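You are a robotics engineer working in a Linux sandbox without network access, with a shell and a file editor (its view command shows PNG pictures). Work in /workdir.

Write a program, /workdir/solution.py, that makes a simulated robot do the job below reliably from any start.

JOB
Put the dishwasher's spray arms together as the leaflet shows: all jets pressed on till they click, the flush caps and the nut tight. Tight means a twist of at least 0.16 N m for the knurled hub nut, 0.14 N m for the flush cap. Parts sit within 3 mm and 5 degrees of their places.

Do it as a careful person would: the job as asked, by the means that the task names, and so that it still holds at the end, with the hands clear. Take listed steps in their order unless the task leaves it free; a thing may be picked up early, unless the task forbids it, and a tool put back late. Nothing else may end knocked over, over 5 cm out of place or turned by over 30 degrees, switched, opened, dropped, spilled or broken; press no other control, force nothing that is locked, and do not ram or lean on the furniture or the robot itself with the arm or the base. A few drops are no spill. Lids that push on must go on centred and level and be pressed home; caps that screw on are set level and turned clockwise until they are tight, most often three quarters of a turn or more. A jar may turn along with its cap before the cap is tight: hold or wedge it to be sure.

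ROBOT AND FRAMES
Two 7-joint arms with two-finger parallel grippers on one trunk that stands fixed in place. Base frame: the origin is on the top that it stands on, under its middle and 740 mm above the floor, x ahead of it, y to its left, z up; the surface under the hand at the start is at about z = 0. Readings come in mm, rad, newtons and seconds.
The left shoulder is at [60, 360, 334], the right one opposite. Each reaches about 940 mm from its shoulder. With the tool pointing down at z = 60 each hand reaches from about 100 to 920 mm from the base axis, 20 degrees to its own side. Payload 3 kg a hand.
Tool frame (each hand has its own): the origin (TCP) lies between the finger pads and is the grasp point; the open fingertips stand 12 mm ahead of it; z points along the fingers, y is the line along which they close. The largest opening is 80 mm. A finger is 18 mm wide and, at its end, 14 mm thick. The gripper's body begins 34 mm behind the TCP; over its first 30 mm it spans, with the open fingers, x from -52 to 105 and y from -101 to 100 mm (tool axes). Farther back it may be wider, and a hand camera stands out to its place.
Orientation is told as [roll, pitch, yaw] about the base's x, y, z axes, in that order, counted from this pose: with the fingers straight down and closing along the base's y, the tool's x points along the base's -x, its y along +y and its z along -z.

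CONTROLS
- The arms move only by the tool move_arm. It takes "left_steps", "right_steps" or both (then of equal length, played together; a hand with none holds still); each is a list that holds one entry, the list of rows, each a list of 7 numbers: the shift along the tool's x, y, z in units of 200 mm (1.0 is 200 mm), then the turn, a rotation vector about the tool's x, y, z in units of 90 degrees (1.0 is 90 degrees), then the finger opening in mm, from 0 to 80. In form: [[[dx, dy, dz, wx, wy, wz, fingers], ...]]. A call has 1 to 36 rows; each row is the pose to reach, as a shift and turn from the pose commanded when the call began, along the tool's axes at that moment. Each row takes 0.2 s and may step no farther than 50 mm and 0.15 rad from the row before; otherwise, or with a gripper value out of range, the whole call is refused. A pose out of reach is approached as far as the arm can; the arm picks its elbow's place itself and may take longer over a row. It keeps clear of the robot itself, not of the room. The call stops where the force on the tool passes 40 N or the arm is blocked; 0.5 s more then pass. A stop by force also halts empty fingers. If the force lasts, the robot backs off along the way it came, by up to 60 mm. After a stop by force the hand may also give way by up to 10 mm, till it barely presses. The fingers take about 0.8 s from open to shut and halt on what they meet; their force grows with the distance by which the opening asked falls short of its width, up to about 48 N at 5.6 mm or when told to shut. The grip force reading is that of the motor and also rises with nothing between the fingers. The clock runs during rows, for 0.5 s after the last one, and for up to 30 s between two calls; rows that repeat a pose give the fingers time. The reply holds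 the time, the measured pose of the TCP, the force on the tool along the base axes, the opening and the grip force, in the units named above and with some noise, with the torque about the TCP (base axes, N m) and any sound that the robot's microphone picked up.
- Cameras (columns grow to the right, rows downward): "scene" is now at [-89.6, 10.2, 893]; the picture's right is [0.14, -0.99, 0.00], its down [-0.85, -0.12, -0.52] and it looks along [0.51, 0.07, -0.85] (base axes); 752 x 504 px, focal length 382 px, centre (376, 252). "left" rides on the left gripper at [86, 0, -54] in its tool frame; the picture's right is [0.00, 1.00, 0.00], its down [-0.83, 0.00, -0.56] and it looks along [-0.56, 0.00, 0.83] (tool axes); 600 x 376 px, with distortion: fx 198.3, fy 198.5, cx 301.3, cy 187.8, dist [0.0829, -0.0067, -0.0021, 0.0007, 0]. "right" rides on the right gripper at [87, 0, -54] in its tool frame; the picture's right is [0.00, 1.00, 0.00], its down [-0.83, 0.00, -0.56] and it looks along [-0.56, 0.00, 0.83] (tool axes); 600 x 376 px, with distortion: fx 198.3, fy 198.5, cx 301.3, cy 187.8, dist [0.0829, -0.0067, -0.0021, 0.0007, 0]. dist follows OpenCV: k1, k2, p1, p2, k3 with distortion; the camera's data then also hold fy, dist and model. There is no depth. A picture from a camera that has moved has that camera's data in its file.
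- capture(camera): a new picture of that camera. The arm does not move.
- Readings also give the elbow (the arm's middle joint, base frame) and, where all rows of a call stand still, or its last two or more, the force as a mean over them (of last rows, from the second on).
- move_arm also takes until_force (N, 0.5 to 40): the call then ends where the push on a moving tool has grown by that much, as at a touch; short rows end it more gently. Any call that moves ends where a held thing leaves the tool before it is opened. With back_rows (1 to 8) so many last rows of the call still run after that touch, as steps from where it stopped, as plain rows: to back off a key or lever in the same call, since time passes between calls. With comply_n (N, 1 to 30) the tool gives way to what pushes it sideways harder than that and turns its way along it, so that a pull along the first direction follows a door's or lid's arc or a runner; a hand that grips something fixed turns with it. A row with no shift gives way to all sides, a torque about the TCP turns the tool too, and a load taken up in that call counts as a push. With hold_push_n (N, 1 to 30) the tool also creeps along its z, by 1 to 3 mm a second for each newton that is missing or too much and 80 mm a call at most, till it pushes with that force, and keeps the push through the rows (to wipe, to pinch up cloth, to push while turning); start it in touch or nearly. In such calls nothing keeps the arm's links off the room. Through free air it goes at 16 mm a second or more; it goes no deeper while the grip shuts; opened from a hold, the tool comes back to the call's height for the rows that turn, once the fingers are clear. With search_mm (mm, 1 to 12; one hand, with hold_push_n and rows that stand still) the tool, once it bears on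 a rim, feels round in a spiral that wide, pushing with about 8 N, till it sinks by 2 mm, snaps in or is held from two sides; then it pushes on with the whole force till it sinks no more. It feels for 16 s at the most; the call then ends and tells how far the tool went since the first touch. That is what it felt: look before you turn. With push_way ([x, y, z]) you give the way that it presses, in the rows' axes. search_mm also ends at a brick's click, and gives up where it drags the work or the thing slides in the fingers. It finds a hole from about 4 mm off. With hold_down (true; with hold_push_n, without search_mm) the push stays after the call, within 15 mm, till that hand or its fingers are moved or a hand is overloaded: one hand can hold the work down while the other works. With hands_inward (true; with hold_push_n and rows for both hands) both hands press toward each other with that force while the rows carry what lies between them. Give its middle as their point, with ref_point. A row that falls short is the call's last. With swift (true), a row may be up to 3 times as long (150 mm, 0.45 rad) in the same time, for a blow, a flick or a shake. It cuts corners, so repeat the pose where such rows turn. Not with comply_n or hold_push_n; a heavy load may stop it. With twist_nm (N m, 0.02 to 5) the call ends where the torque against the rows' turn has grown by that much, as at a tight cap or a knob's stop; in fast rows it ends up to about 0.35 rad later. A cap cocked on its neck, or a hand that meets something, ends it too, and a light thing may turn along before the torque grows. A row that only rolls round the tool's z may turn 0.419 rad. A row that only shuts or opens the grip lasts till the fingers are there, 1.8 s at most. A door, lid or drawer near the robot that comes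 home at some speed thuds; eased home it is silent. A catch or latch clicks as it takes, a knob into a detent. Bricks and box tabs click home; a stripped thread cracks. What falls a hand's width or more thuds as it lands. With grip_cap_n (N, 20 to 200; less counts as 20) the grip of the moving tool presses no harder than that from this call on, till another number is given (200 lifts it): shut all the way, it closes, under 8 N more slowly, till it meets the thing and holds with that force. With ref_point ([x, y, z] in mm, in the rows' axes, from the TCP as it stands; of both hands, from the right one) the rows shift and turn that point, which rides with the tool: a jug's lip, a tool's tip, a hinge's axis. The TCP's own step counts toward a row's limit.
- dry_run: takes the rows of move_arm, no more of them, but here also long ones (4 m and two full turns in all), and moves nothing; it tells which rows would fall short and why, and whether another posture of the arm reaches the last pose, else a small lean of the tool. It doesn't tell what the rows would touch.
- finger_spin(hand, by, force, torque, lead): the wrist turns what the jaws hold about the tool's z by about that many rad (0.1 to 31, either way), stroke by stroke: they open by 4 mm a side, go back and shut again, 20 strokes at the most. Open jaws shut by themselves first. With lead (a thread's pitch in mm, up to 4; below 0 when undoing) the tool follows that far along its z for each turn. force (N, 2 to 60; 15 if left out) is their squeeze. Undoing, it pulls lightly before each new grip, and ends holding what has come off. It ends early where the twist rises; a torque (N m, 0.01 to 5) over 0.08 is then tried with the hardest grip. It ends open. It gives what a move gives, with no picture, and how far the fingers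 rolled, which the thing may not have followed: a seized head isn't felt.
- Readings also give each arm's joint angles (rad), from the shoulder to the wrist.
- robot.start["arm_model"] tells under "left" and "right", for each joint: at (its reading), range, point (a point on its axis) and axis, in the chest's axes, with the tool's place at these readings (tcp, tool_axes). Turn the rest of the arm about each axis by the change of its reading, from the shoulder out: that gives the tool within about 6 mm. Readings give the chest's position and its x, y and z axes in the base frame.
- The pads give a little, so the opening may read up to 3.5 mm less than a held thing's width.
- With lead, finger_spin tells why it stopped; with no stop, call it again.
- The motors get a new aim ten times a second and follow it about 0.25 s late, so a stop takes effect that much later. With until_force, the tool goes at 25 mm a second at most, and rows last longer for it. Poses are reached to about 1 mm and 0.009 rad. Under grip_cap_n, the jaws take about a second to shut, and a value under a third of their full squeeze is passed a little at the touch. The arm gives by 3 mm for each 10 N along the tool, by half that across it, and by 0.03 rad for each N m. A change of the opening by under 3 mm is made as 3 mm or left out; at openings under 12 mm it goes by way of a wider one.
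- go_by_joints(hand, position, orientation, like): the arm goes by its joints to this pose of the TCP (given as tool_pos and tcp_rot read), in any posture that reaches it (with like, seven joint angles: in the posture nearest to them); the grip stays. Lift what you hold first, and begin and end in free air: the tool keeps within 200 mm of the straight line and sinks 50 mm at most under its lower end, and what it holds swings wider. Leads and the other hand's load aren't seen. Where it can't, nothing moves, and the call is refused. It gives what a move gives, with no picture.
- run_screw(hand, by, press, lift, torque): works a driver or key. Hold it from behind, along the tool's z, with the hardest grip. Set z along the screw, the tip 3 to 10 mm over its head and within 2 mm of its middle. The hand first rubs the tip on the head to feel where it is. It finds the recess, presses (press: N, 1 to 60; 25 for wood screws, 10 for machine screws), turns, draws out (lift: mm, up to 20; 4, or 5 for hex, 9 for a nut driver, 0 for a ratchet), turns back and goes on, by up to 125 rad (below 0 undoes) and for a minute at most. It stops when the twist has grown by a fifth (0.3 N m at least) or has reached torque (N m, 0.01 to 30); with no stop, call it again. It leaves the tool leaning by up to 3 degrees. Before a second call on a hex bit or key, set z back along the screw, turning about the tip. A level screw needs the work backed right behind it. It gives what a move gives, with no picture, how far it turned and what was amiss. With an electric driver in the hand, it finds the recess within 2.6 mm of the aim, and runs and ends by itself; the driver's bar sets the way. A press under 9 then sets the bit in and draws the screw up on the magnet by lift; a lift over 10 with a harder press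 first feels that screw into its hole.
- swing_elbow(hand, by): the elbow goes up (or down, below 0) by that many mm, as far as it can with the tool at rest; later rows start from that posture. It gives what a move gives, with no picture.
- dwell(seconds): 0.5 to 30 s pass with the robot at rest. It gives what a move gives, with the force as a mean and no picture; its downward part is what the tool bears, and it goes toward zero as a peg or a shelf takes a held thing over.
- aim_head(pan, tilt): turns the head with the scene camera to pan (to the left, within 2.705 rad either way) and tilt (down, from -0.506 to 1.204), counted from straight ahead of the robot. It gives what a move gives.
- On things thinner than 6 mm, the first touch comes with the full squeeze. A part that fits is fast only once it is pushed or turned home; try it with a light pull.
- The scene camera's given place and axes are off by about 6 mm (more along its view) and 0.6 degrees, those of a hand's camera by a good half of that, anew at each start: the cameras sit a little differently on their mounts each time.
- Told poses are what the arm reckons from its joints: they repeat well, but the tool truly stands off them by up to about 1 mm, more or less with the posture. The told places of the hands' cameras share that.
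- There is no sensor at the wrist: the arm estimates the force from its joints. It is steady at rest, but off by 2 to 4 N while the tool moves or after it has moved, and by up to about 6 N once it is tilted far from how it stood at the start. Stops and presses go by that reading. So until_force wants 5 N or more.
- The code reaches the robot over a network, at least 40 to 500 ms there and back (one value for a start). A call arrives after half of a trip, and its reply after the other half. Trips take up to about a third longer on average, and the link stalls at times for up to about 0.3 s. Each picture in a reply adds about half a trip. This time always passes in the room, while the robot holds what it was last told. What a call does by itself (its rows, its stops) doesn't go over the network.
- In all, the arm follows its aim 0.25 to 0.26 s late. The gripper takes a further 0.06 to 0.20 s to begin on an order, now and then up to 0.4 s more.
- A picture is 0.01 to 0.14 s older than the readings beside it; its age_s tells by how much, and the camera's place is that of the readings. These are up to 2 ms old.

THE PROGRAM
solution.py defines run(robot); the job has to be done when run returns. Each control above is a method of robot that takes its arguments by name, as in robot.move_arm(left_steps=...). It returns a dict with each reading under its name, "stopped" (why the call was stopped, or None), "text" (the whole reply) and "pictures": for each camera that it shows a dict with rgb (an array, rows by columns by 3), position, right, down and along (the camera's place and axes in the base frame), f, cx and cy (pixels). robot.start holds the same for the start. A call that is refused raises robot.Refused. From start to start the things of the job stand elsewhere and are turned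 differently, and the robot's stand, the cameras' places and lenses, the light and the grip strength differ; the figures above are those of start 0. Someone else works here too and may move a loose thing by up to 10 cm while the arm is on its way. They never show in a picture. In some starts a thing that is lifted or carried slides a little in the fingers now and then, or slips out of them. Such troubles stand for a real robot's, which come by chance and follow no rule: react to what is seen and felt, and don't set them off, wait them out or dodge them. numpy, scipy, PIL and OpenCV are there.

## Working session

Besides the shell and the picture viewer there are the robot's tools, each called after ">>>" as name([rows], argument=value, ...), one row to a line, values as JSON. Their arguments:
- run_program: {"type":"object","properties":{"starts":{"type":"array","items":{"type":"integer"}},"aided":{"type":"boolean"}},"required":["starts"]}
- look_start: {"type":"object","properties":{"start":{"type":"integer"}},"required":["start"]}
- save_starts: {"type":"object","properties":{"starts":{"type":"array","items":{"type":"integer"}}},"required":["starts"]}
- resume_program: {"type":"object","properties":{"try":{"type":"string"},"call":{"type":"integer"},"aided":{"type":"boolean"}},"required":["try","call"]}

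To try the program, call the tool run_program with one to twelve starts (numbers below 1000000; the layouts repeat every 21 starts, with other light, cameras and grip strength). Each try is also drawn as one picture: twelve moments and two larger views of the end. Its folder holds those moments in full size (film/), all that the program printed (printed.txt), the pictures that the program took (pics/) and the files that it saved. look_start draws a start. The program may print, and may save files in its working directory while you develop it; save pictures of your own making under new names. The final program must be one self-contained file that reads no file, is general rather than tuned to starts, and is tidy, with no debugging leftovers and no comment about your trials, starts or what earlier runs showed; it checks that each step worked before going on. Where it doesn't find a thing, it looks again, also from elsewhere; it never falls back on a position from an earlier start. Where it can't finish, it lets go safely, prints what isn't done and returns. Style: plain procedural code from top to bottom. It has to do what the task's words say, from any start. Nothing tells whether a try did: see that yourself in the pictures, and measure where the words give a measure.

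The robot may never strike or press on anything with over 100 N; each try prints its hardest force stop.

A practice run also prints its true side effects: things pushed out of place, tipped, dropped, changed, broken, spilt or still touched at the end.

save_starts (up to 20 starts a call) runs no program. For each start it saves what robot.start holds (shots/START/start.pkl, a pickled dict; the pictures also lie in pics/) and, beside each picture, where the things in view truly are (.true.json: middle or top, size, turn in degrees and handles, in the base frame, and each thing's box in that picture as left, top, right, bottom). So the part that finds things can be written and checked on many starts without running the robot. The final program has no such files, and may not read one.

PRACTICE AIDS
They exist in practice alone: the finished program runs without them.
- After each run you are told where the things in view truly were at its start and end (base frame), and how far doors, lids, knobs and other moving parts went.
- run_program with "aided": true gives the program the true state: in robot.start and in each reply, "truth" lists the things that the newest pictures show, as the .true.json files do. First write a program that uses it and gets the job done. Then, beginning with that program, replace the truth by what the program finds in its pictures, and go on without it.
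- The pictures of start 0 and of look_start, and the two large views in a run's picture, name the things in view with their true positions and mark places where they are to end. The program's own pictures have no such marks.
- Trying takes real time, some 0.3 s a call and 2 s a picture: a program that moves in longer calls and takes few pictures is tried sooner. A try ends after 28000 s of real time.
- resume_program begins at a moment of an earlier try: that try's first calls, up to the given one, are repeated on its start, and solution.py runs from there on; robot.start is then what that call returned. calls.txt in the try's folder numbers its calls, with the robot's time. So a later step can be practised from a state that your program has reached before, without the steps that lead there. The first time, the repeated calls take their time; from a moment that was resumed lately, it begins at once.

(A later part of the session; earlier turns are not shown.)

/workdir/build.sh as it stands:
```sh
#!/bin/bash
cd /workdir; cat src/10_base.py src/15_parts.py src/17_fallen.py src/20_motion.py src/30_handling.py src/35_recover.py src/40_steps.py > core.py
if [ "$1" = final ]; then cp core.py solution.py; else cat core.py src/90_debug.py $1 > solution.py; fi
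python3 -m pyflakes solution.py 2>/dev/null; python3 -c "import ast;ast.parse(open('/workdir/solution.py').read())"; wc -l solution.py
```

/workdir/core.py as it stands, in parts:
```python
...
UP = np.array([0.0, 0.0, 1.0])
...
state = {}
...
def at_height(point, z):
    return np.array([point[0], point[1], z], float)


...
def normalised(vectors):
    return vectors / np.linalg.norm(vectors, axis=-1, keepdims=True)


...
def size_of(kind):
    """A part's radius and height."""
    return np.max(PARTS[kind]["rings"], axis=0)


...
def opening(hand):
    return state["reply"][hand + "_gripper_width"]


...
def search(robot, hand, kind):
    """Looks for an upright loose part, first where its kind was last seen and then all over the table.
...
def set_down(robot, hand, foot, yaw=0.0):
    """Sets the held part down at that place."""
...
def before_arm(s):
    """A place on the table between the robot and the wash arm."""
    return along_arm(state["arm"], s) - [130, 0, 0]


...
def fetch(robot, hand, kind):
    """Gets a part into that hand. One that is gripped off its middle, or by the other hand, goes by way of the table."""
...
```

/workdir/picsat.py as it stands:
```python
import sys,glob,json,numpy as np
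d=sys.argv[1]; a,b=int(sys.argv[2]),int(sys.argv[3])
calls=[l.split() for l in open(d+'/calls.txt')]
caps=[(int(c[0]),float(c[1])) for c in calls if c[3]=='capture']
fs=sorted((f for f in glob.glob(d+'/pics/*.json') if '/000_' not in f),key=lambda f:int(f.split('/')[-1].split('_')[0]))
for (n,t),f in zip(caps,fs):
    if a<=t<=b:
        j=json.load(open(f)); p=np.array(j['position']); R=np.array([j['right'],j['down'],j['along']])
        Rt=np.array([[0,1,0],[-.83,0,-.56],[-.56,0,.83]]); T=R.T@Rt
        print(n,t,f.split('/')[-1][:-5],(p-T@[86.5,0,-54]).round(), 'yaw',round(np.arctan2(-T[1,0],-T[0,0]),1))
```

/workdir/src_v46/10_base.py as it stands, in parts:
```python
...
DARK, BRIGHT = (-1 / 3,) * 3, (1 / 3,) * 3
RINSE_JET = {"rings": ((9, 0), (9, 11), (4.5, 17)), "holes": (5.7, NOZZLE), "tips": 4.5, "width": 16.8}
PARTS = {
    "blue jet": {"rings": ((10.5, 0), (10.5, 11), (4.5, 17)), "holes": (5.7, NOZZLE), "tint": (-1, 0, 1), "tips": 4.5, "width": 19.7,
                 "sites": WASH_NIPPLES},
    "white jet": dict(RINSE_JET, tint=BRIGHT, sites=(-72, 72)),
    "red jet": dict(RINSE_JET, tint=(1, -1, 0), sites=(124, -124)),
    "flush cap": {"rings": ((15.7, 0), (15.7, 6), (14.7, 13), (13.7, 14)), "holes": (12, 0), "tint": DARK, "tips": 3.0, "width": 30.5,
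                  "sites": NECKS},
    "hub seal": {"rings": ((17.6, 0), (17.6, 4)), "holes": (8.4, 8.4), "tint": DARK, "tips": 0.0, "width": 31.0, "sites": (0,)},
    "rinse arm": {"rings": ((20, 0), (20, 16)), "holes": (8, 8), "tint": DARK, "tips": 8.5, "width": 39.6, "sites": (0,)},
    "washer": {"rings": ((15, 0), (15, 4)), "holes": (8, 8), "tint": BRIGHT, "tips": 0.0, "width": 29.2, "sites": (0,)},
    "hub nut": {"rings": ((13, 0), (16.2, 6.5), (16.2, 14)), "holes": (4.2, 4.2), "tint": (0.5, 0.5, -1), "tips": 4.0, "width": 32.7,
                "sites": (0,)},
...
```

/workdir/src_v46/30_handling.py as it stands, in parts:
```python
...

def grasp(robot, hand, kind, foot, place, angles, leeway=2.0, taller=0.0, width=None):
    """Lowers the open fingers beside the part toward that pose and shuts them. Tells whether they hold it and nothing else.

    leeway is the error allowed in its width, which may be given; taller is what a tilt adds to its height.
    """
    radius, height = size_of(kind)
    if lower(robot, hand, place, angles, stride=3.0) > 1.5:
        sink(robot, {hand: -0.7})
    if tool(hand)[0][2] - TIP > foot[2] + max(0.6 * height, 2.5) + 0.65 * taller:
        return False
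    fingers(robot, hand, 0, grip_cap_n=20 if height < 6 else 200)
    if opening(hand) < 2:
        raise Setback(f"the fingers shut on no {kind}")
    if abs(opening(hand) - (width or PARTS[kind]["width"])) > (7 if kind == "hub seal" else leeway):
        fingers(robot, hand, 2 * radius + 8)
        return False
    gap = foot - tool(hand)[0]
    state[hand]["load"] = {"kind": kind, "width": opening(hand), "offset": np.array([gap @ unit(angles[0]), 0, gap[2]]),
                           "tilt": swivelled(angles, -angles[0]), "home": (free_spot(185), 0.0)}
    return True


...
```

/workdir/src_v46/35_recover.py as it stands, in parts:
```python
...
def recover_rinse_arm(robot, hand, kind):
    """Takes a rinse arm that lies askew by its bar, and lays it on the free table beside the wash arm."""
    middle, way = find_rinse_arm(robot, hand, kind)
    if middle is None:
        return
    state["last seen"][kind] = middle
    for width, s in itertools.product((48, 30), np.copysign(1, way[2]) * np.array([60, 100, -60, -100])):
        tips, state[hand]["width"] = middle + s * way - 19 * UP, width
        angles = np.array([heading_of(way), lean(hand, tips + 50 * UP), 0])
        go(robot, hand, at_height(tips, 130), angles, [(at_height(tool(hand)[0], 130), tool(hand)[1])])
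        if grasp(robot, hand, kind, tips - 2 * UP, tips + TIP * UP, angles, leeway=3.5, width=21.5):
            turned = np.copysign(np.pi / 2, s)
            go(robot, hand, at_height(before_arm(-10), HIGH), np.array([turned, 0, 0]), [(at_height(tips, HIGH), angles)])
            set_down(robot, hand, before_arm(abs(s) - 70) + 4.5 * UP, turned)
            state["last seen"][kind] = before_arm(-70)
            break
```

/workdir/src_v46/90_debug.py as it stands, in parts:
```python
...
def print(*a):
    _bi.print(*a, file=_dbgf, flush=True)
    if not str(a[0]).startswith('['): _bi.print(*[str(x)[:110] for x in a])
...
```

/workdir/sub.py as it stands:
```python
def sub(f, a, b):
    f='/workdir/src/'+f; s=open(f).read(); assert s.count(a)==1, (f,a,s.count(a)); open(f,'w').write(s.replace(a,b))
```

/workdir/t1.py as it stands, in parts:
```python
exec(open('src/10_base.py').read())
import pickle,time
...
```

```bash
cd /workdir && sed -n 166,180p runs/046_start149/calls.txt | tr '\n' ';'; python3 - <<'E'
import cv2,numpy as np
ns=['187_left','190_left','193_left','196_left','206_left','241_left']
ims=[]
for n in ns:
    im=cv2.imread(f'runs/046_start149/pics/{n}.png'); cv2.putText(im,n,(5,20),0,0.7,(0,0,255),2); ims.append(im)
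cv2.imwrite('v/a.png',np.vstack([np.hstack(ims[i:i+3]) for i in (0,3)]))
E
```

```text
166 194.9 s capture;167 197.9 s move_arm;168 199.1 s dwell;169 199.1 s capture;170 201.1 s move_arm;171 202.3 s move_arm;172 203.4 s move_arm;173 205.8 s move_arm;174 208.9 s move_arm;175 212.4 s move_arm;176 213.5 s dwell;177 213.6 s capture;178 217.8 s move_arm;179 219.9 s move_arm;180 221.0 s dwell;
```

View /workdir/v/a.png

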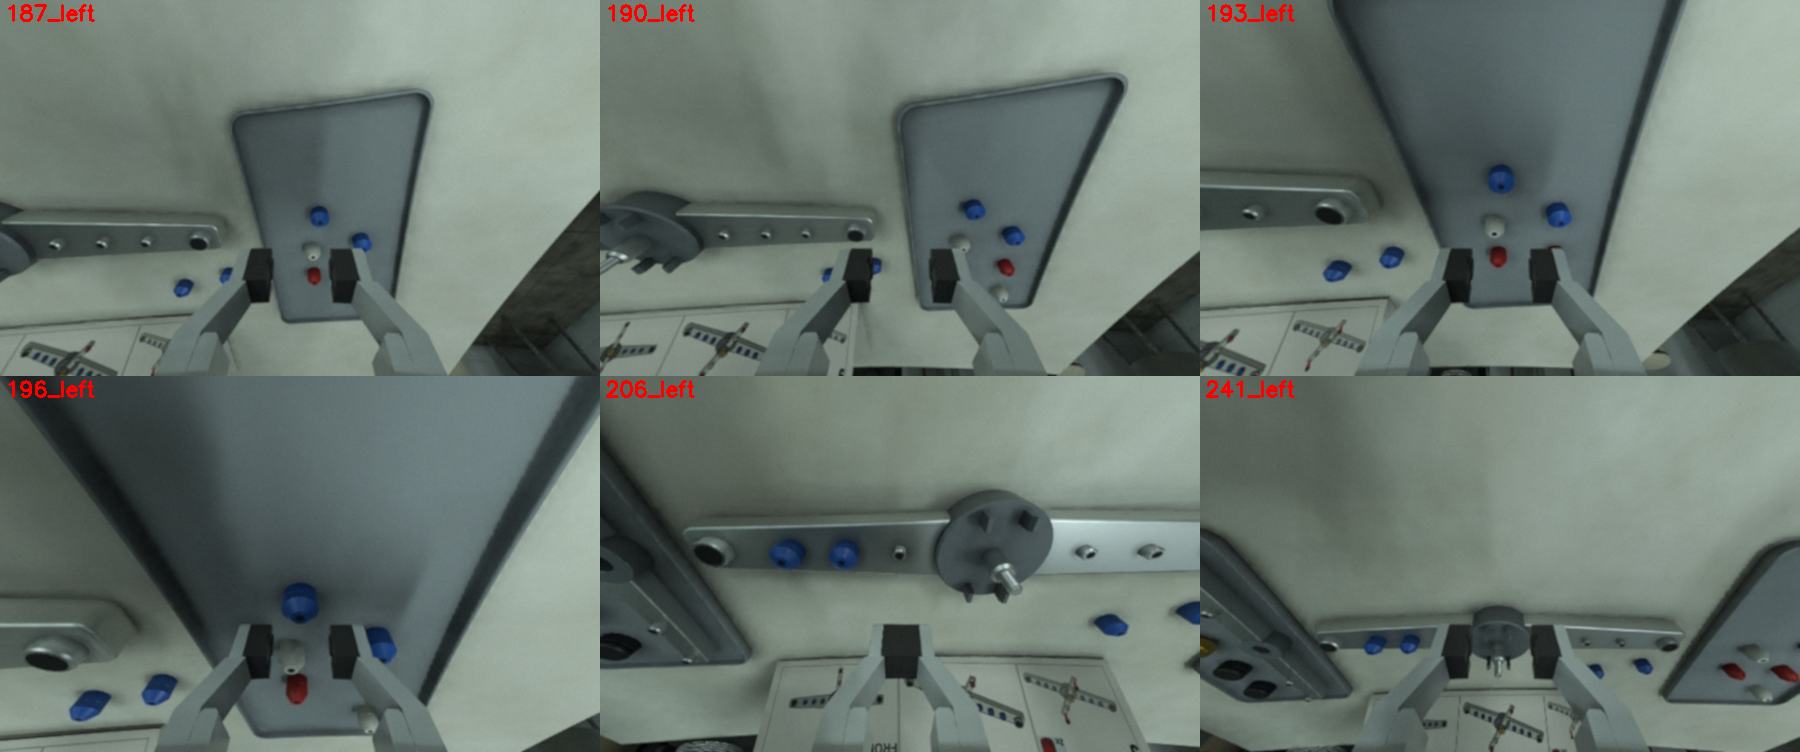

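```bash
cd /workdir && python3 - <<'E'
import glob,re,collections,numpy as np
D=collections.defaultdict(list)
for f in glob.glob('runs/0[34]*/dbg.txt'):
    L=open(f).read().split('\n')
    for k,l in enumerate(L):
        m=re.match(r'\[.*?\] grasp  \w+ ([a-z ]+?) \[(.*)-> (\w+)',l)
        if not m: continue
        j=k-1
        if m.group(3)=='False' and ' fingers ' in L[j] and ' 0 ->' not in L[j]: j-=1
        w=re.search(r'fingers  \w+ 0 .*w=([\d.]+)',L[j])
        if w:
            anyhow='5.00' in m.group(2)[-20:]
            D[(m.group(1),'any' if anyhow else 'std',m.group(3))].append(float(w.group(1)))
for k in sorted(D):
    v=np.sort(D[k]); print(k,len(v), v if len(v)<26 else (v[:4],np.percentile(v,[5,50,95]),v[-6:]))
E
```

```text
('blue jet', 'any', 'True') 19 [19.7 19.7 19.7 19.8 19.8 19.8 19.8 20.  20.  20.  20.  20.  20.  20.
 20.1 20.1 20.1 20.1 21.1]
('blue jet', 'std', 'False') 4 [21.9 22.1 22.3 22.7]
('blue jet', 'std', 'True') 245 (array([18.9, 19. , 19. , 19. ]), array([19.5, 19.8, 20.1]), array([20.1, 20.1, 20.1, 20.1, 20.1, 20.1]))
('flush cap', 'any', 'True') 5 [30.1 30.3 30.7 30.7 31. ]
('flush cap', 'std', 'True') 126 (array([30. , 30. , 30.1, 30.1]), array([30.25 , 30.7  , 30.875]), array([30.9, 30.9, 31. , 31. , 31. , 31. ]))
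('hub nut', 'any', 'False') 5 [14. 14. 14. 14. 14.]
('hub nut', 'any', 'True') 4 [32.5 32.8 33.  33.2]
('hub nut', 'std', 'True') 41 (array([32.5, 32.6, 32.7, 32.8]), array([32.7, 33.2, 33.3]), array([33.3, 33.3, 33.3, 33.3, 33.3, 33.4]))
('hub seal', 'any', 'False') 2 [41.9 44.7]
('hub seal', 'any', 'True') 11 [26.2 26.5 27.5 29.6 30.7 30.7 30.9 30.9 31.2 31.2 31.2]
('hub seal', 'std', 'True') 70 (array([26. , 26.4, 26.4, 26.4]), array([26.4, 27.8, 29.4]), array([29.4, 29.4, 29.4, 29.6, 29.6, 29.6]))
('red jet', 'std', 'True') 66 (array([16.3, 16.7, 16.8, 16.8]), array([16.8, 17.3, 17.5]), array([17.4, 17.5, 17.5, 17.5, 17.5, 17.5]))
('rinse arm', 'std', 'True') 98 (array([19.5, 19.5, 19.6, 19.6]), array([19.685, 39.6  , 39.7  ]), array([39.7, 39.7, 39.7, 39.7, 39.7, 39.8]))
('washer', 'any', 'True') 3 [28.3 28.5 29. ]
('washer', 'std', 'True') 48 (array([28.7, 28.8, 28.8, 28.8]), array([28.8, 29. , 29.2]), array([29.2, 29.2, 29.2, 29.2, 29.3, 29.3]))
('white jet', 'any', 'True') 6 [16.3 16.9 17.3 17.4 17.4 17.7]
('white jet', 'std', 'False') 1 [20.2]
('white jet', 'std', 'True') 77 (array([16.3, 16.4, 16.5, 16.7]), array([16.7, 17.3, 17.5]), array([17.5, 17.5, 17.5, 17.5, 17.6, 17.7]))
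```

```bash
cd /workdir && python3 - <<'E'
import glob,re
for f in sorted(glob.glob('runs/0[34]*/dbg.txt')):
    L=open(f).read().split('\n')
    for k,l in enumerate(L):
        if re.match(r'\[.*?\] grasp  \w+ rinse arm',l):
            w=[re.search(r'w=([\d.]+)',x).group(1) for x in L[k-2:k] if re.search(r'fingers  \w+ 0 ',x)]
            if w and float(w[0])<38: print(f[5:17],w,l[-6:],end=' | ')
E
echo; python3 picsat.py runs/046_start142 600 900 | head -40
```

```text
036_start90/ ['19.8']  True  | 036_start93/ ['19.7']  True  | 039_start108 ['19.8']  True  | 042_start117 ['24.2']  True  | 042_start118 ['26.0']  True  | 042_start121 ['19.5']  True  | 042_start122 ['19.7']  True  | 042_start123 ['19.8']  True  | 042_start124 ['19.7']  True  | 042_start125 ['19.8']  True  | 042_start130 ['19.7']  True  | 042_start134 ['19.6']  True  | 043_start116 ['19.7']  True  | 043_start118 ['19.6']  True  | 043_start121 ['24.4']  True  | 043_start122 ['19.8']  True  | 043_start124 ['19.7']  True  | 043_start125 ['19.8']  True  | 043_start130 ['19.7']  True  | 044_start119 ['19.7']  True  | 044_start127 ['19.5']  True  | 044_start129 ['24.7']  True  | 044_start131 ['19.6']  True  | 044_start132 ['19.7']  True  | 044_start136 ['19.8']  True  | 
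505 611.2 552_left [ 323. -122.  129.] yaw -0.0
508 613.8 555_left [324. -62. 129.] yaw 0.0
511 616.0 558_left [ 322. -122.   94.] yaw -0.0
516 622.2 563_left [ 323. -122.   34.] yaw -0.0
522 630.6 569_left [455. 225. 108.] yaw 0.0
529 638.7 577_left [451. 227.  45.] yaw 0.0
534 643.7 582_left [451. 226. 109.] yaw -0.0
541 656.8 589_right [ 450. -190.  111.] yaw -0.0
552 674.5 601_left [453. 227. 110.] yaw 0.0
599 746.5 650_right [ 451. -191.  110.] yaw 0.0
602 748.8 653_right [ 450. -200.  110.] yaw 0.0
610 764.6 661_left [476. 216. 108.] yaw 0.0
641 804.2 693_right [ 400. -323.  130.] yaw 0.0
644 806.7 696_right [ 401. -263.  130.] yaw -0.0
647 809.3 699_right [ 361. -370.   96.] yaw -0.0
650 813.9 702_right [ 360. -370.   36.] yaw 0.0
656 823.6 708_right [465.   4. 109.] yaw 0.0
663 832.0 716_right [466.   6.  65.] yaw -0.0
671 846.2 724_right [465.   7. 110.] yaw -0.0
677 856.6 730_right [ 400. -323.  130.] yaw 0.0
680 859.3 733_right [ 401. -264.  130.] yaw -0.0
683 861.7 736_right [ 473. -294.   95.] yaw -0.0
694 876.5 748_right [467.   7. 111.] yaw 0.0
701 884.3 755_right [467.   8.  74.] yaw -0.1
706 890.4 760_right [467.   7. 111.] yaw -0.0
712 899.6 766_right [ 401. -323.  129.] yaw -0.0
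```

```bash
cd /workdir && cat > /tmp/e.py <<'E'
from sub import sub
sub('30_handling.py', '''leeway=2.0, taller=0.0, width=None):
    """Lowers the open fingers beside the part toward that pose and shuts them. Tells whether they hold it and nothing else.

    leeway is the error allowed in its width, which may be given; taller is what a tilt adds to its height.
    """
    radius, height = size_of(kind)
''', '''leeway=2.0, taller=0.0, widths=None):
    """Lowers the open fingers beside the part toward that pose and shuts them. Tells whether they hold it and nothing else.

    It may be narrower than usual by leeway, but hardly wider, since a tray's rim adds little; widths gives other limits.
    taller is what a tilt adds to its height.
    """
    (radius, height), usual = size_of(kind), PARTS[kind]["width"]
    least, most = widths or (usual - (9 if kind == "hub seal" else leeway), usual + 1.2)
''')
sub('30_handling.py', '''    if abs(opening(hand) - (width or PARTS[kind]["width"])) > (7 if kind == "hub seal" else leeway):''', '''    if not least < opening(hand) < most:''')
sub('35_recover.py', 'leeway=3.5, width=21.5)', 'widths=(18, 25))')
sub('10_base.py', '"tips": 4.5, "width": 16.8}', '"tips": 4.5, "width": 17.3}')
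sub('10_base.py', '"width": 19.7,', '"width": 19.8,')
sub('10_base.py', '"width": 30.5,', '"width": 30.7,')
sub('10_base.py', '"width": 31.0,', '"width": 33.8,')
sub('10_base.py', '"width": 29.2,', '"width": 29.0,')
sub('10_base.py', '"width": 32.7,', '"width": 33.1,')
E
python3 /tmp/e.py; sed -n 535,612p runs/046_start142/calls.txt | awk '{printf "%s %s %s;",$1,$2,substr($4,1,3)}'; python3 - <<'E'
import cv2,numpy as np
ns=['582_left','589_right','601_left','650_right','653_right','661_left']
ims=[]
for n in ns:
    im=cv2.imread(f'runs/046_start142/pics/{n}.png'); cv2.putText(im,n,(5,20),0,0.7,(0,0,255),2); ims.append(im)
cv2.imwrite('v/a.png',np.vstack([np.hstack(ims[i:i+3]) for i in (0,3)]))
E
```

```text
535 647.0 mov;536 648.9 mov;537 650.1 mov;538 652.6 mov;539 655.7 mov;540 656.8 dwe;541 656.8 cap;542 660.1 mov;543 662.7 mov;544 664.2 mov;545 665.0 mov;546 665.7 mov;547 668.1 mov;548 669.3 mov;549 670.8 mov;550 673.4 mov;551 674.4 dwe;552 674.5 cap;553 678.8 mov;554 679.8 mov;555 681.3 mov;556 683.7 mov;557 684.7 mov;558 687.0 mov;559 687.9 mov;560 688.7 mov;561 689.7 mov;562 692.0 mov;563 693.2 mov;564 695.6 mov;565 696.4 mov;566 697.2 mov;567 697.9 mov;568 698.7 mov;569 699.7 mov;570 702.2 mov;571 703.5 mov;572 705.9 mov;573 706.7 mov;574 707.5 mov;575 708.2 mov;576 709.0 mov;577 710.5 mov;578 713.3 mov;579 714.5 mov;580 716.9 mov;581 717.7 mov;582 718.5 mov;583 719.2 mov;584 720.0 mov;585 721.5 mov;586 724.2 mov;587 725.3 mov;588 727.1 mov;589 727.9 mov;590 728.7 mov;591 730.0 mov;592 731.6 mov;593 734.8 mov;594 736.5 mov;595 739.7 mov;596 742.2 mov;597 745.4 mov;598 746.4 dwe;599 746.5 cap;600 747.7 mov;601 748.8 dwe;602 748.8 cap;603 752.7 mov;604 755.3 mov;605 757.6 mov;606 758.8 mov;607 760.3 mov;608 763.5 mov;609 764.5 dwe;610 764.6 cap;611 768.7 mov;612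 770.3 mov;
```

View /workdir/v/a.png

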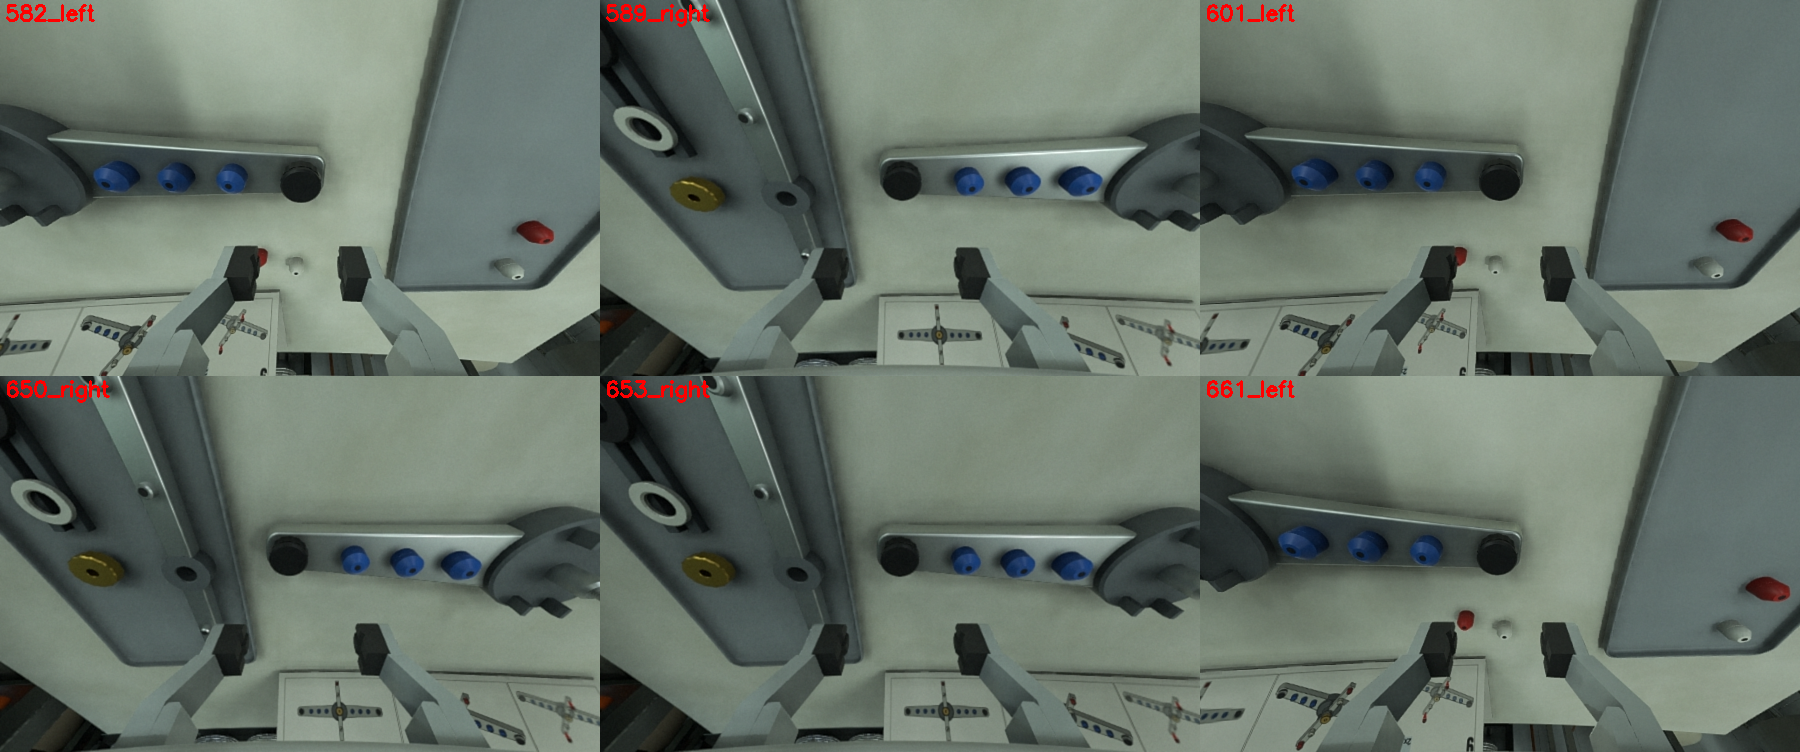

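```bash
cd /workdir && cat > rim_exp.py <<'E'

# ---- practice only: jets are stood against the tray's rim and fetched from there
_plan = plan
EXP = {}
def _stand(robot, kind, k):
    rng = EXP.setdefault('rng', np.random.default_rng(int(abs(robot.start['left_tool_pos'][1]) * 10) + 1))
    row = [t for t in robot.start['truth'] if t['name'] == 'blue wash jet']
    a, b = np.array(row[0]['centre'], float), np.array(row[2]['centre'], float)
    u = normalised((b - a) * [1, 1, 0]); v = np.cross(UP, u)
    centre = at_height(a + 115 * u - 45 * v, 0)
    fetch(robot, 'left', kind)
    r, gap = size_of(kind)[0], rng.uniform(0.5, 5)
    inside = k % 3 == 2
    place = centre + rng.uniform(-110, -50) * u - v * (73 - r - gap if inside else 76 + r + gap) + 4 * inside * UP
    print('[ stand', kind, 'inside' if inside else 'outside', round(gap, 1), place)
    set_down(robot, 'left', place, np.pi / 2 + np.arctan2(u[1], u[0]))
def _get(robot, kind, k):
    fetch(robot, 'left', kind)
    print('[ got', kind, opening('left'), state['left']['load'])
    place = before_arm(-120 + 45 * k)
    set_down(robot, 'left', place)
    state['last seen'][kind] = (400, state['table y'] + 340)
def plan():
    p = [s for s in _plan() if 'calibrate the left' in s[0]]
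    for k, kind in enumerate(('white jet', 'blue jet', 'blue jet', 'red jet', 'blue jet', 'white jet')):
        p += [(f'stand {k}', _stand, kind, k), (f'get {k}', _get, kind, k)]
    return p
E
./build.sh rim_exp.py
```

```text
1533 solution.py
```

>>> run_program(starts=[141,147,148,144], aided=true)

```text
start 141: the program ran to its end; ended at 763 s after 508 calls; force stops 0; side effects: none; picture: runs/047_start141/film.png
truly, at the start (base frame, mm): wash arm middle [447.0, 17.0, 34.0], turned -95.0 degrees; hub seal middle [328.0, -360.0, 14.0], turned -90.0 degrees; rinse arm middle [440.0, -283.0, 15.0], turned -90.0 degrees; bearing washer middle [382.0, -360.0, 14.0], turned -90.0 degrees; knurled hub nut middle [440.0, -360.0, 11.0], turned -90.0 degrees; blue wash jet middle [325.0, 410.0, 13.0], turned -90.0 degrees; blue wash jet middle [440.0, 278.0, 9.0], turned 170.0 degrees; blue wash jet middle [382.0, 410.0, 13.0], turned -90.0 degrees; blue wash jet middle [421.0, 356.0, 13.0], turned -69.0 degrees; blue wash jet middle [440.0, 410.0, 13.0], turned -90.0 degrees; blue wash jet middle [574.0, 230.0, 9.0], turned 60.0 degrees; flush cap middle [500.0, -360.0, 11.0], turned -90.0 degrees; flush cap middle [558.0, -360.0, 11.0], turned -90.0 degrees; red rinse jet middle [497.0, 410.0, 13.0], turned -90.0 degrees; white rinse jet middle [532.0, 279.0, 9.0], turned -16.0 degrees; white rinse jet middle [555.0, 410.0, 13.0], turned -90.0 degrees
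truly, at the end (base frame, mm): wash arm middle [447.0, 17.0, 34.0], turned -95.0 degrees; hub seal middle [328.0, -360.0, 14.0], turned -90.0 degrees; rinse arm middle [440.0, -283.0, 15.0], turned -90.0 degrees; bearing washer middle [382.0, -360.0, 14.0], turned -90.0 degrees; knurled hub nut middle [440.0, -360.0, 11.0], turned -90.0 degrees; blue wash jet middle [327.0, 410.0, 13.0], turned -90.0 degrees; blue wash jet middle [316.0, -13.0, 9.0], turned -100.0 degrees; blue wash jet middle [325.0, 78.0, 9.0], turned 175.0 degrees; blue wash jet middle [313.0, -57.0, 9.0], turned 111.0 degrees; blue wash jet middle [442.0, 410.0, 13.0], turned -90.0 degrees; blue wash jet middle [574.0, 230.0, 9.0], turned 60.0 degrees; flush cap middle [500.0, -360.0, 11.0], turned -90.0 degrees; flush cap middle [558.0, -360.0, 11.0], turned -90.0 degrees; red rinse jet middle [500.0, 410.0, 13.0], turned -90.0 degrees; white rinse jet middle [327.0, 122.0, 9.0], turned 164.0 degrees; white rinse jet middle [308.0, -102.0, 9.0], turned 90.0 degrees
get 0: the grip missed the white jet
get 1: the grip missed the blue jet
get 2: the grip missed the blue jet
stand 3: the grip missed the red jet
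get 3: the grip missed the red jet
stand 4: the blue jet is no longer where it was seen
get 4: the grip missed the blue jet
stand 5: the grip missed the white jet
The spray arms are assembled.

start 147: the program ran to its end; ended at 737 s after 428 calls; force stops 0; side effects: none; picture: runs/047_start147/film.png
truly, at the start (base frame, mm): wash arm middle [482.0, 114.0, 34.0], turned -88.0 degrees; hub seal middle [365.0, -265.0, 14.0], turned -89.0 degrees; rinse arm middle [476.0, -186.0, 15.0], turned -89.0 degrees; bearing washer middle [419.0, -264.0, 14.0], turned -89.0 degrees; knurled hub nut middle [477.0, -263.0, 11.0], turned -89.0 degrees; blue wash jet middle [338.0, 523.0, 13.0], turned -88.0 degrees; blue wash jet middle [350.0, 369.0, 9.0], turned 54.0 degrees; blue wash jet middle [396.0, 525.0, 13.0], turned -88.0 degrees; blue wash jet middle [502.0, 450.0, 13.0], turned 107.0 degrees; blue wash jet middle [453.0, 527.0, 13.0], turned -88.0 degrees; blue wash jet middle [519.0, 371.0, 9.0], turned -4.0 degrees; flush cap middle [537.0, -263.0, 11.0], turned -89.0 degrees; flush cap middle [595.0, -262.0, 11.0], turned -89.0 degrees; red rinse jet middle [511.0, 529.0, 13.0], turned -88.0 degrees; white rinse jet middle [584.0, 314.0, 9.0], turned 49.0 degrees; white rinse jet middle [568.0, 531.0, 13.0], turned -88.0 degrees
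truly, at the end (base frame, mm): wash arm middle [482.0, 114.0, 34.0], turned -88.0 degrees; hub seal middle [365.0, -265.0, 14.0], turned -89.0 degrees; rinse arm middle [476.0, -186.0, 15.0], turned -89.0 degrees; bearing washer middle [419.0, -264.0, 14.0], turned -89.0 degrees; knurled hub nut middle [477.0, -263.0, 11.0], turned -89.0 degrees; blue wash jet middle [339.0, 522.0, 13.0], turned -88.0 degrees; blue wash jet middle [354.0, 84.0, 9.0], turned 146.0 degrees; blue wash jet middle [356.0, 39.0, 9.0], turned 97.0 degrees; blue wash jet middle [503.0, 449.0, 13.0], turned 107.0 degrees; blue wash jet middle [351.0, 174.0, 9.0], turned 94.0 degrees; blue wash jet middle [519.0, 371.0, 9.0], turned -4.0 degrees; flush cap middle [537.0, -263.0, 11.0], turned -89.0 degrees; flush cap middle [595.0, -262.0, 11.0], turned -89.0 degrees; white rinse jet middle [348.0, 219.0, 9.0], turned 140.0 degrees; white rinse jet middle [358.0, -6.0, 9.0], turned 95.0 degrees; grey jet tray middle [455.0, 491.0, 6.0], turned -88.0 degrees
get 0: the grip missed the white jet
get 1: the grip missed the blue jet
get 3: the grip missed the red jet
get 4: the grip missed the blue jet
The spray arms are assembled.

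start 148: the program ran to its end; ended at 607 s after 377 calls; force stops 0; side effects: none; picture: runs/047_start148/film.png
truly, at the start (base frame, mm): wash arm middle [452.0, 33.0, 34.0], turned 89.0 degrees; hub seal middle [376.0, -363.0, 14.0], turned -88.0 degrees; rinse arm middle [485.0, -282.0, 15.0], turned -88.0 degrees; bearing washer middle [430.0, -361.0, 14.0], turned -88.0 degrees; knurled hub nut middle [488.0, -358.0, 11.0], turned -88.0 degrees; blue wash jet middle [325.0, 410.0, 13.0], turned -90.0 degrees; blue wash jet middle [551.0, 155.0, 9.0], turned -118.0 degrees; blue wash jet middle [383.0, 410.0, 13.0], turned -90.0 degrees; blue wash jet middle [549.0, 225.0, 9.0], turned 117.0 degrees; blue wash jet middle [440.0, 410.0, 13.0], turned -90.0 degrees; blue wash jet middle [414.0, 303.0, 13.0], turned 108.0 degrees; flush cap middle [548.0, -356.0, 11.0], turned -88.0 degrees; flush cap middle [606.0, -354.0, 11.0], turned -88.0 degrees; red rinse jet middle [498.0, 410.0, 13.0], turned -90.0 degrees; white rinse jet middle [411.0, 349.0, 13.0], turned -4.0 degrees; white rinse jet middle [555.0, 410.0, 13.0], turned -90.0 degrees
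truly, at the end (base frame, mm): wash arm middle [452.0, 33.0, 34.0], turned 89.0 degrees; hub seal middle [376.0, -363.0, 14.0], turned -88.0 degrees; rinse arm middle [485.0, -282.0, 15.0], turned -88.0 degrees; bearing washer middle [430.0, -361.0, 14.0], turned -88.0 degrees; knurled hub nut middle [488.0, -358.0, 11.0], turned -88.0 degrees; blue wash jet middle [322.0, 93.0, 9.0], turned -90.0 degrees; blue wash jet middle [551.0, 155.0, 9.0], turned -118.0 degrees; blue wash jet middle [322.0, 4.0, 9.0], turned 0.0 degrees; blue wash jet middle [549.0, 225.0, 9.0], turned 117.0 degrees; blue wash jet middle [377.0, 279.0, 13.0], turned 5.0 degrees; blue wash jet middle [321.0, -41.0, 9.0], turned -68.0 degrees; flush cap middle [548.0, -356.0, 11.0], turned -88.0 degrees; flush cap middle [606.0, -354.0, 11.0], turned -88.0 degrees; red rinse jet middle [323.0, 48.0, 9.0], turned -90.0 degrees; white rinse jet middle [322.0, -86.0, 9.0], turned 176.0 degrees; white rinse jet middle [324.0, 138.0, 9.0], turned 0.0 degrees
get 0: the grip missed the white jet
get 1: the grip missed the blue jet
The spray arms are assembled.

start 144: the program ran to its end; ended at 736 s after 444 calls; force stops 0; side effects: none; picture: runs/047_start144/film.png
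truly, at the start (base frame, mm): wash arm middle [462.0, 121.0, 34.0], turned -95.0 degrees; hub seal middle [343.0, -269.0, 14.0], turned -91.0 degrees; rinse arm middle [456.0, -194.0, 15.0], turned -91.0 degrees; bearing washer middle [397.0, -270.0, 14.0], turned -91.0 degrees; knurled hub nut middle [455.0, -271.0, 11.0], turned -91.0 degrees; blue wash jet middle [353.0, 527.0, 13.0], turned -94.0 degrees; blue wash jet middle [467.0, 420.0, 13.0], turned 102.0 degrees; blue wash jet middle [410.0, 523.0, 13.0], turned -94.0 degrees; blue wash jet middle [341.0, 423.0, 13.0], turned -101.0 degrees; blue wash jet middle [467.0, 518.0, 13.0], turned -94.0 degrees; blue wash jet middle [563.0, 334.0, 9.0], turned 56.0 degrees; flush cap middle [515.0, -272.0, 11.0], turned -91.0 degrees; flush cap middle [573.0, -273.0, 11.0], turned -91.0 degrees; red rinse jet middle [525.0, 514.0, 13.0], turned -94.0 degrees; white rinse jet middle [392.0, 436.0, 13.0], turned -7.0 degrees; white rinse jet middle [582.0, 510.0, 13.0], turned -94.0 degrees
truly, at the end (base frame, mm): wash arm middle [462.0, 121.0, 34.0], turned -95.0 degrees; hub seal middle [343.0, -269.0, 14.0], turned -91.0 degrees; rinse arm middle [456.0, -194.0, 15.0], turned -91.0 degrees; bearing washer middle [397.0, -270.0, 14.0], turned -91.0 degrees; knurled hub nut middle [455.0, -271.0, 11.0], turned -91.0 degrees; blue wash jet middle [329.0, 92.0, 9.0], turned -9.0 degrees; blue wash jet middle [468.0, 421.0, 13.0], turned 102.0 degrees; blue wash jet middle [287.0, 385.0, 9.0], turned -4.0 degrees; blue wash jet middle [325.0, 48.0, 9.0], turned -101.0 degrees; blue wash jet middle [337.0, 182.0, 9.0], turned 81.0 degrees; flush cap middle [515.0, -272.0, 11.0], turned -91.0 degrees; flush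 cap middle [573.0, -273.0, 11.0], turned -91.0 degrees; red rinse jet middle [333.0, 138.0, 9.0], turned 82.0 degrees; white rinse jet middle [323.0, 3.0, 9.0], turned 169.0 degrees; white rinse jet middle [341.0, 227.0, 9.0], turned -8.0 degrees; red rinse jet middle [536.0, 443.0, 13.0], turned 160.0 degrees
truly, parts that move: burger press plunger slides from 0 (shut) to 85 (open) mm: -0 at the start, -0 to -0 on the way, -0 at the end; salad spinner lid turns from 0 (shut) to 105 (open) degrees: -0 at the start, -0 to -0 on the way, -0 at the end
get 0: the grip missed the white jet
get 1: the grip missed the blue jet
get 1: the fingers shut on no blue jet
get 3: the grip missed the red jet
get 4: the grip missed the blue jet
The spray arms are assembled.
```

```bash
cd /workdir; for d in runs/047*; do echo $d; grep -E "^\[ stand|^\[ got|fingers  left 0|\] grasp|^[a-z]" $d/dbg.txt | sed -E 's/.*fingers  left 0.*p=\[ *[0-9.]+ +[-0-9.]+ +([0-9.]+) *\].*w=([0-9.]+).*/  z\1 w\2/; s/.*grasp  left [a-z]+ jet \[[^]]*\] \[[^]]*\] \[ *([-0-9.]+).*-> (\w+).*/(yaw \1 \2)/; s/^\[ got ([a-z]+) jet ([0-9.]+).*/ GOT \2\n/; s/^\[ stand/\nSTAND/' | tr '\n' ' ' | sed 's/STAND/\nSTAND/g'; echo; done | cut -c1-420
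```

```text
runs/047_start141
  z21. w17.2 (yaw 0. True)  
STAND white jet outside 1.7 [365.46 278.31   0.  ] (yaw 0. False) get 0: the grip missed the white jet (yaw -0. False)   z17.2 w17.2 (yaw -1.57 True)  GOT 17.2    z20.7 w19.5 (yaw 0. True)  
STAND blue jet outside 3.1 [374.81 275.35   0.  ] (yaw 0. False) get 1: the grip missed the blue jet (yaw -0. False)   z16.9 w19.5 (yaw -1.57 True)  GOT 19.5    z20.5 w19.8 (yaw 0. True)  
STAND blue jet inside 1.2 [374.67 303.75   4.  ] (yaw 0. False) get 2: the grip missed the blue jet (yaw -0. False)   z17.4 w19.8 (yaw -1.57 True)  GOT 19.8  (yaw 0. False) (yaw 0. False) stand 3: the grip missed the red jet (yaw -0. False)   z20.9 w17.2 (yaw -1.57 True)  
STAND red jet outside 4.1 [374.08 275.87   0.  ] (yaw 0. False) get 3: the grip missed the red jet (yaw -0. False)   z17.6 w17.2 (yaw -1.57 True)  GOT 17.2  stand 4: the blue jet is no longer where it was seen   z25.5 w19.5 (yaw -0. True)  
STAND blue jet outside 0.9 [389.27 277.57   0.  ] (yaw 0. False) get 4: the grip missed the blue jet (yaw -0. False)   z16.9 w19.8 (yaw -1.57 True)  GOT 19.8  (yaw 0. False) stand 5: the grip missed the white jet (yaw -0. False)   z17. w17.2 (yaw -1.57 True)  
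STAND white jet inside 3.5 [377.68 304.47   4.  ]   z24.8 w16.2 (yaw 0. True)  GOT 16.2  
runs/047_start144
  z20.4 w17.1 (yaw 0. True)  
STAND white jet outside 4.5 [362.05 391.56   0.  ] (yaw 0. False) get 0: the grip missed the white jet (yaw -0. False)   z17.2 w17.1 (yaw -1.57 True)  GOT 17.1    z20.5 w19.9 (yaw 0. True)  
STAND blue jet outside 4.6 [351.57 390.65   0.  ] (yaw 0. False) get 1: the grip missed the blue jet (yaw -0. False)   z16.9 w0.0 get 1: the fingers shut on no blue jet   z25.9 w19.2 (yaw 0. True)  GOT 19.2    z20.5 w19.9 (yaw 0. True)  
STAND blue jet inside 2.5 [353.48 421.66   4.  ]   z25.9 w19.2 (yaw 0. True)  GOT 19.2    z20.4 w17.1 (yaw 0. True)  
STAND red jet outside 0.9 [374.48 394.22   0.  ] (yaw 0. False) get 3: the grip missed the red jet (yaw -0. False)   z17.2 w17.1 (yaw -1.57 True)  GOT 17.1    z21.3 w19.9 (yaw 0. True)  
STAND blue jet outside 3.6 [382.47 389.5    0.  ] (yaw 0. False) get 4: the grip missed the blue jet (yaw -0. False)   z17.2 w19.9 (yaw -1.57 True)  GOT 19.9    z20.6 w17.1 (yaw 0. True)  
STAND white jet inside 2.9 [362.68 420.     4.  ]   z25.5 w16.8 (yaw 0. True)  GOT 16.8  
runs/047_start147
  z21.2 w17.2 (yaw 0. True)  
STAND white jet outside 3.5 [389.51 391.18   0.  ] (yaw 0. False) get 0: the grip missed the white jet (yaw -0. False)   z16.5 w17.5 (yaw -1.57 True)  GOT 17.5    z21.4 w20.0 (yaw 0. True)  
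STAND blue jet outside 0.7 [405.68 393.06   0.  ] (yaw 0. False) get 1: the grip missed the blue jet (yaw -0. False)   z17.3 w20.0 (yaw -1.57 True)  GOT 20.0    z17.2 w19.8 (yaw 0. True)  
STAND blue jet inside 4.1 [379.99 420.94   4.  ]   z24.7 w18.9 (yaw 0. True)  GOT 18.9    z20.4 w17.2 (yaw 0. True)  
STAND red jet outside 4.4 [402.76 390.72   0.  ] (yaw 0. False) get 3: the grip missed the red jet (yaw -0. False)   z16.6 w17.2 (yaw -1.57 True)  GOT 17.2    z20.7 w20.0 (yaw 0. True)  
STAND blue jet outside 3.7 [398.37 389.79   0.  ] (yaw 0. False) get 4: the grip missed the blue jet (yaw -0. False)   z17.1 w20.0 (yaw -1.57 True)  GOT 20.0    z17. w17.5 (yaw 0. True)  
STAND white jet inside 2.7 [348.16 417.02   4.  ]   z24.8 w16.3 (yaw 0. True)  GOT 16.3  
runs/047_start148
  z20.6 w17.3 (yaw 0. True)  
STAND white jet outside 3.6 [380.27 276.44   0.  ] (yaw 0. False) get 0: the grip missed the white jet (yaw -0. False)   z16.9 w17.3 (yaw -1.57 True)  GOT 17.3    z20.8 w22.0 (yaw 0. False)   z25. w19.4 (yaw 0. True)  
STAND blue jet outside 2.9 [364.79 275.61   0.  ] (yaw 0. False) get 1: the grip missed the blue jet (yaw -0. False)   z16.6 w19.8 (yaw -1.57 True)  GOT 19.8    z20.7 w19.8 (yaw 0. True)  
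STAND blue jet inside 1.2 [355.77 303.67   4.  ]   z25.4 w18.7 (yaw 0. True)  GOT 18.7    z24.3 w16.2 (yaw 0. True)  
STAND red jet outside 2.3 [383.74 277.71   0.  ]   z21. w17.3 (yaw 0. True)  GOT 17.3    z20.4 w19.8 (yaw 0. True)  
STAND blue jet outside 3.4 [377.89 275.09   0.  ]   z21.2 w19.8 (yaw 0. True)  GOT 19.8    z20.8 w17.3 (yaw 0. True)  
STAND white jet inside 1.3 [334.34 302.27   4.  ] (yaw 0. False)   z25.7 w16.2 (yaw 0. True)  GOT 16.2  
```

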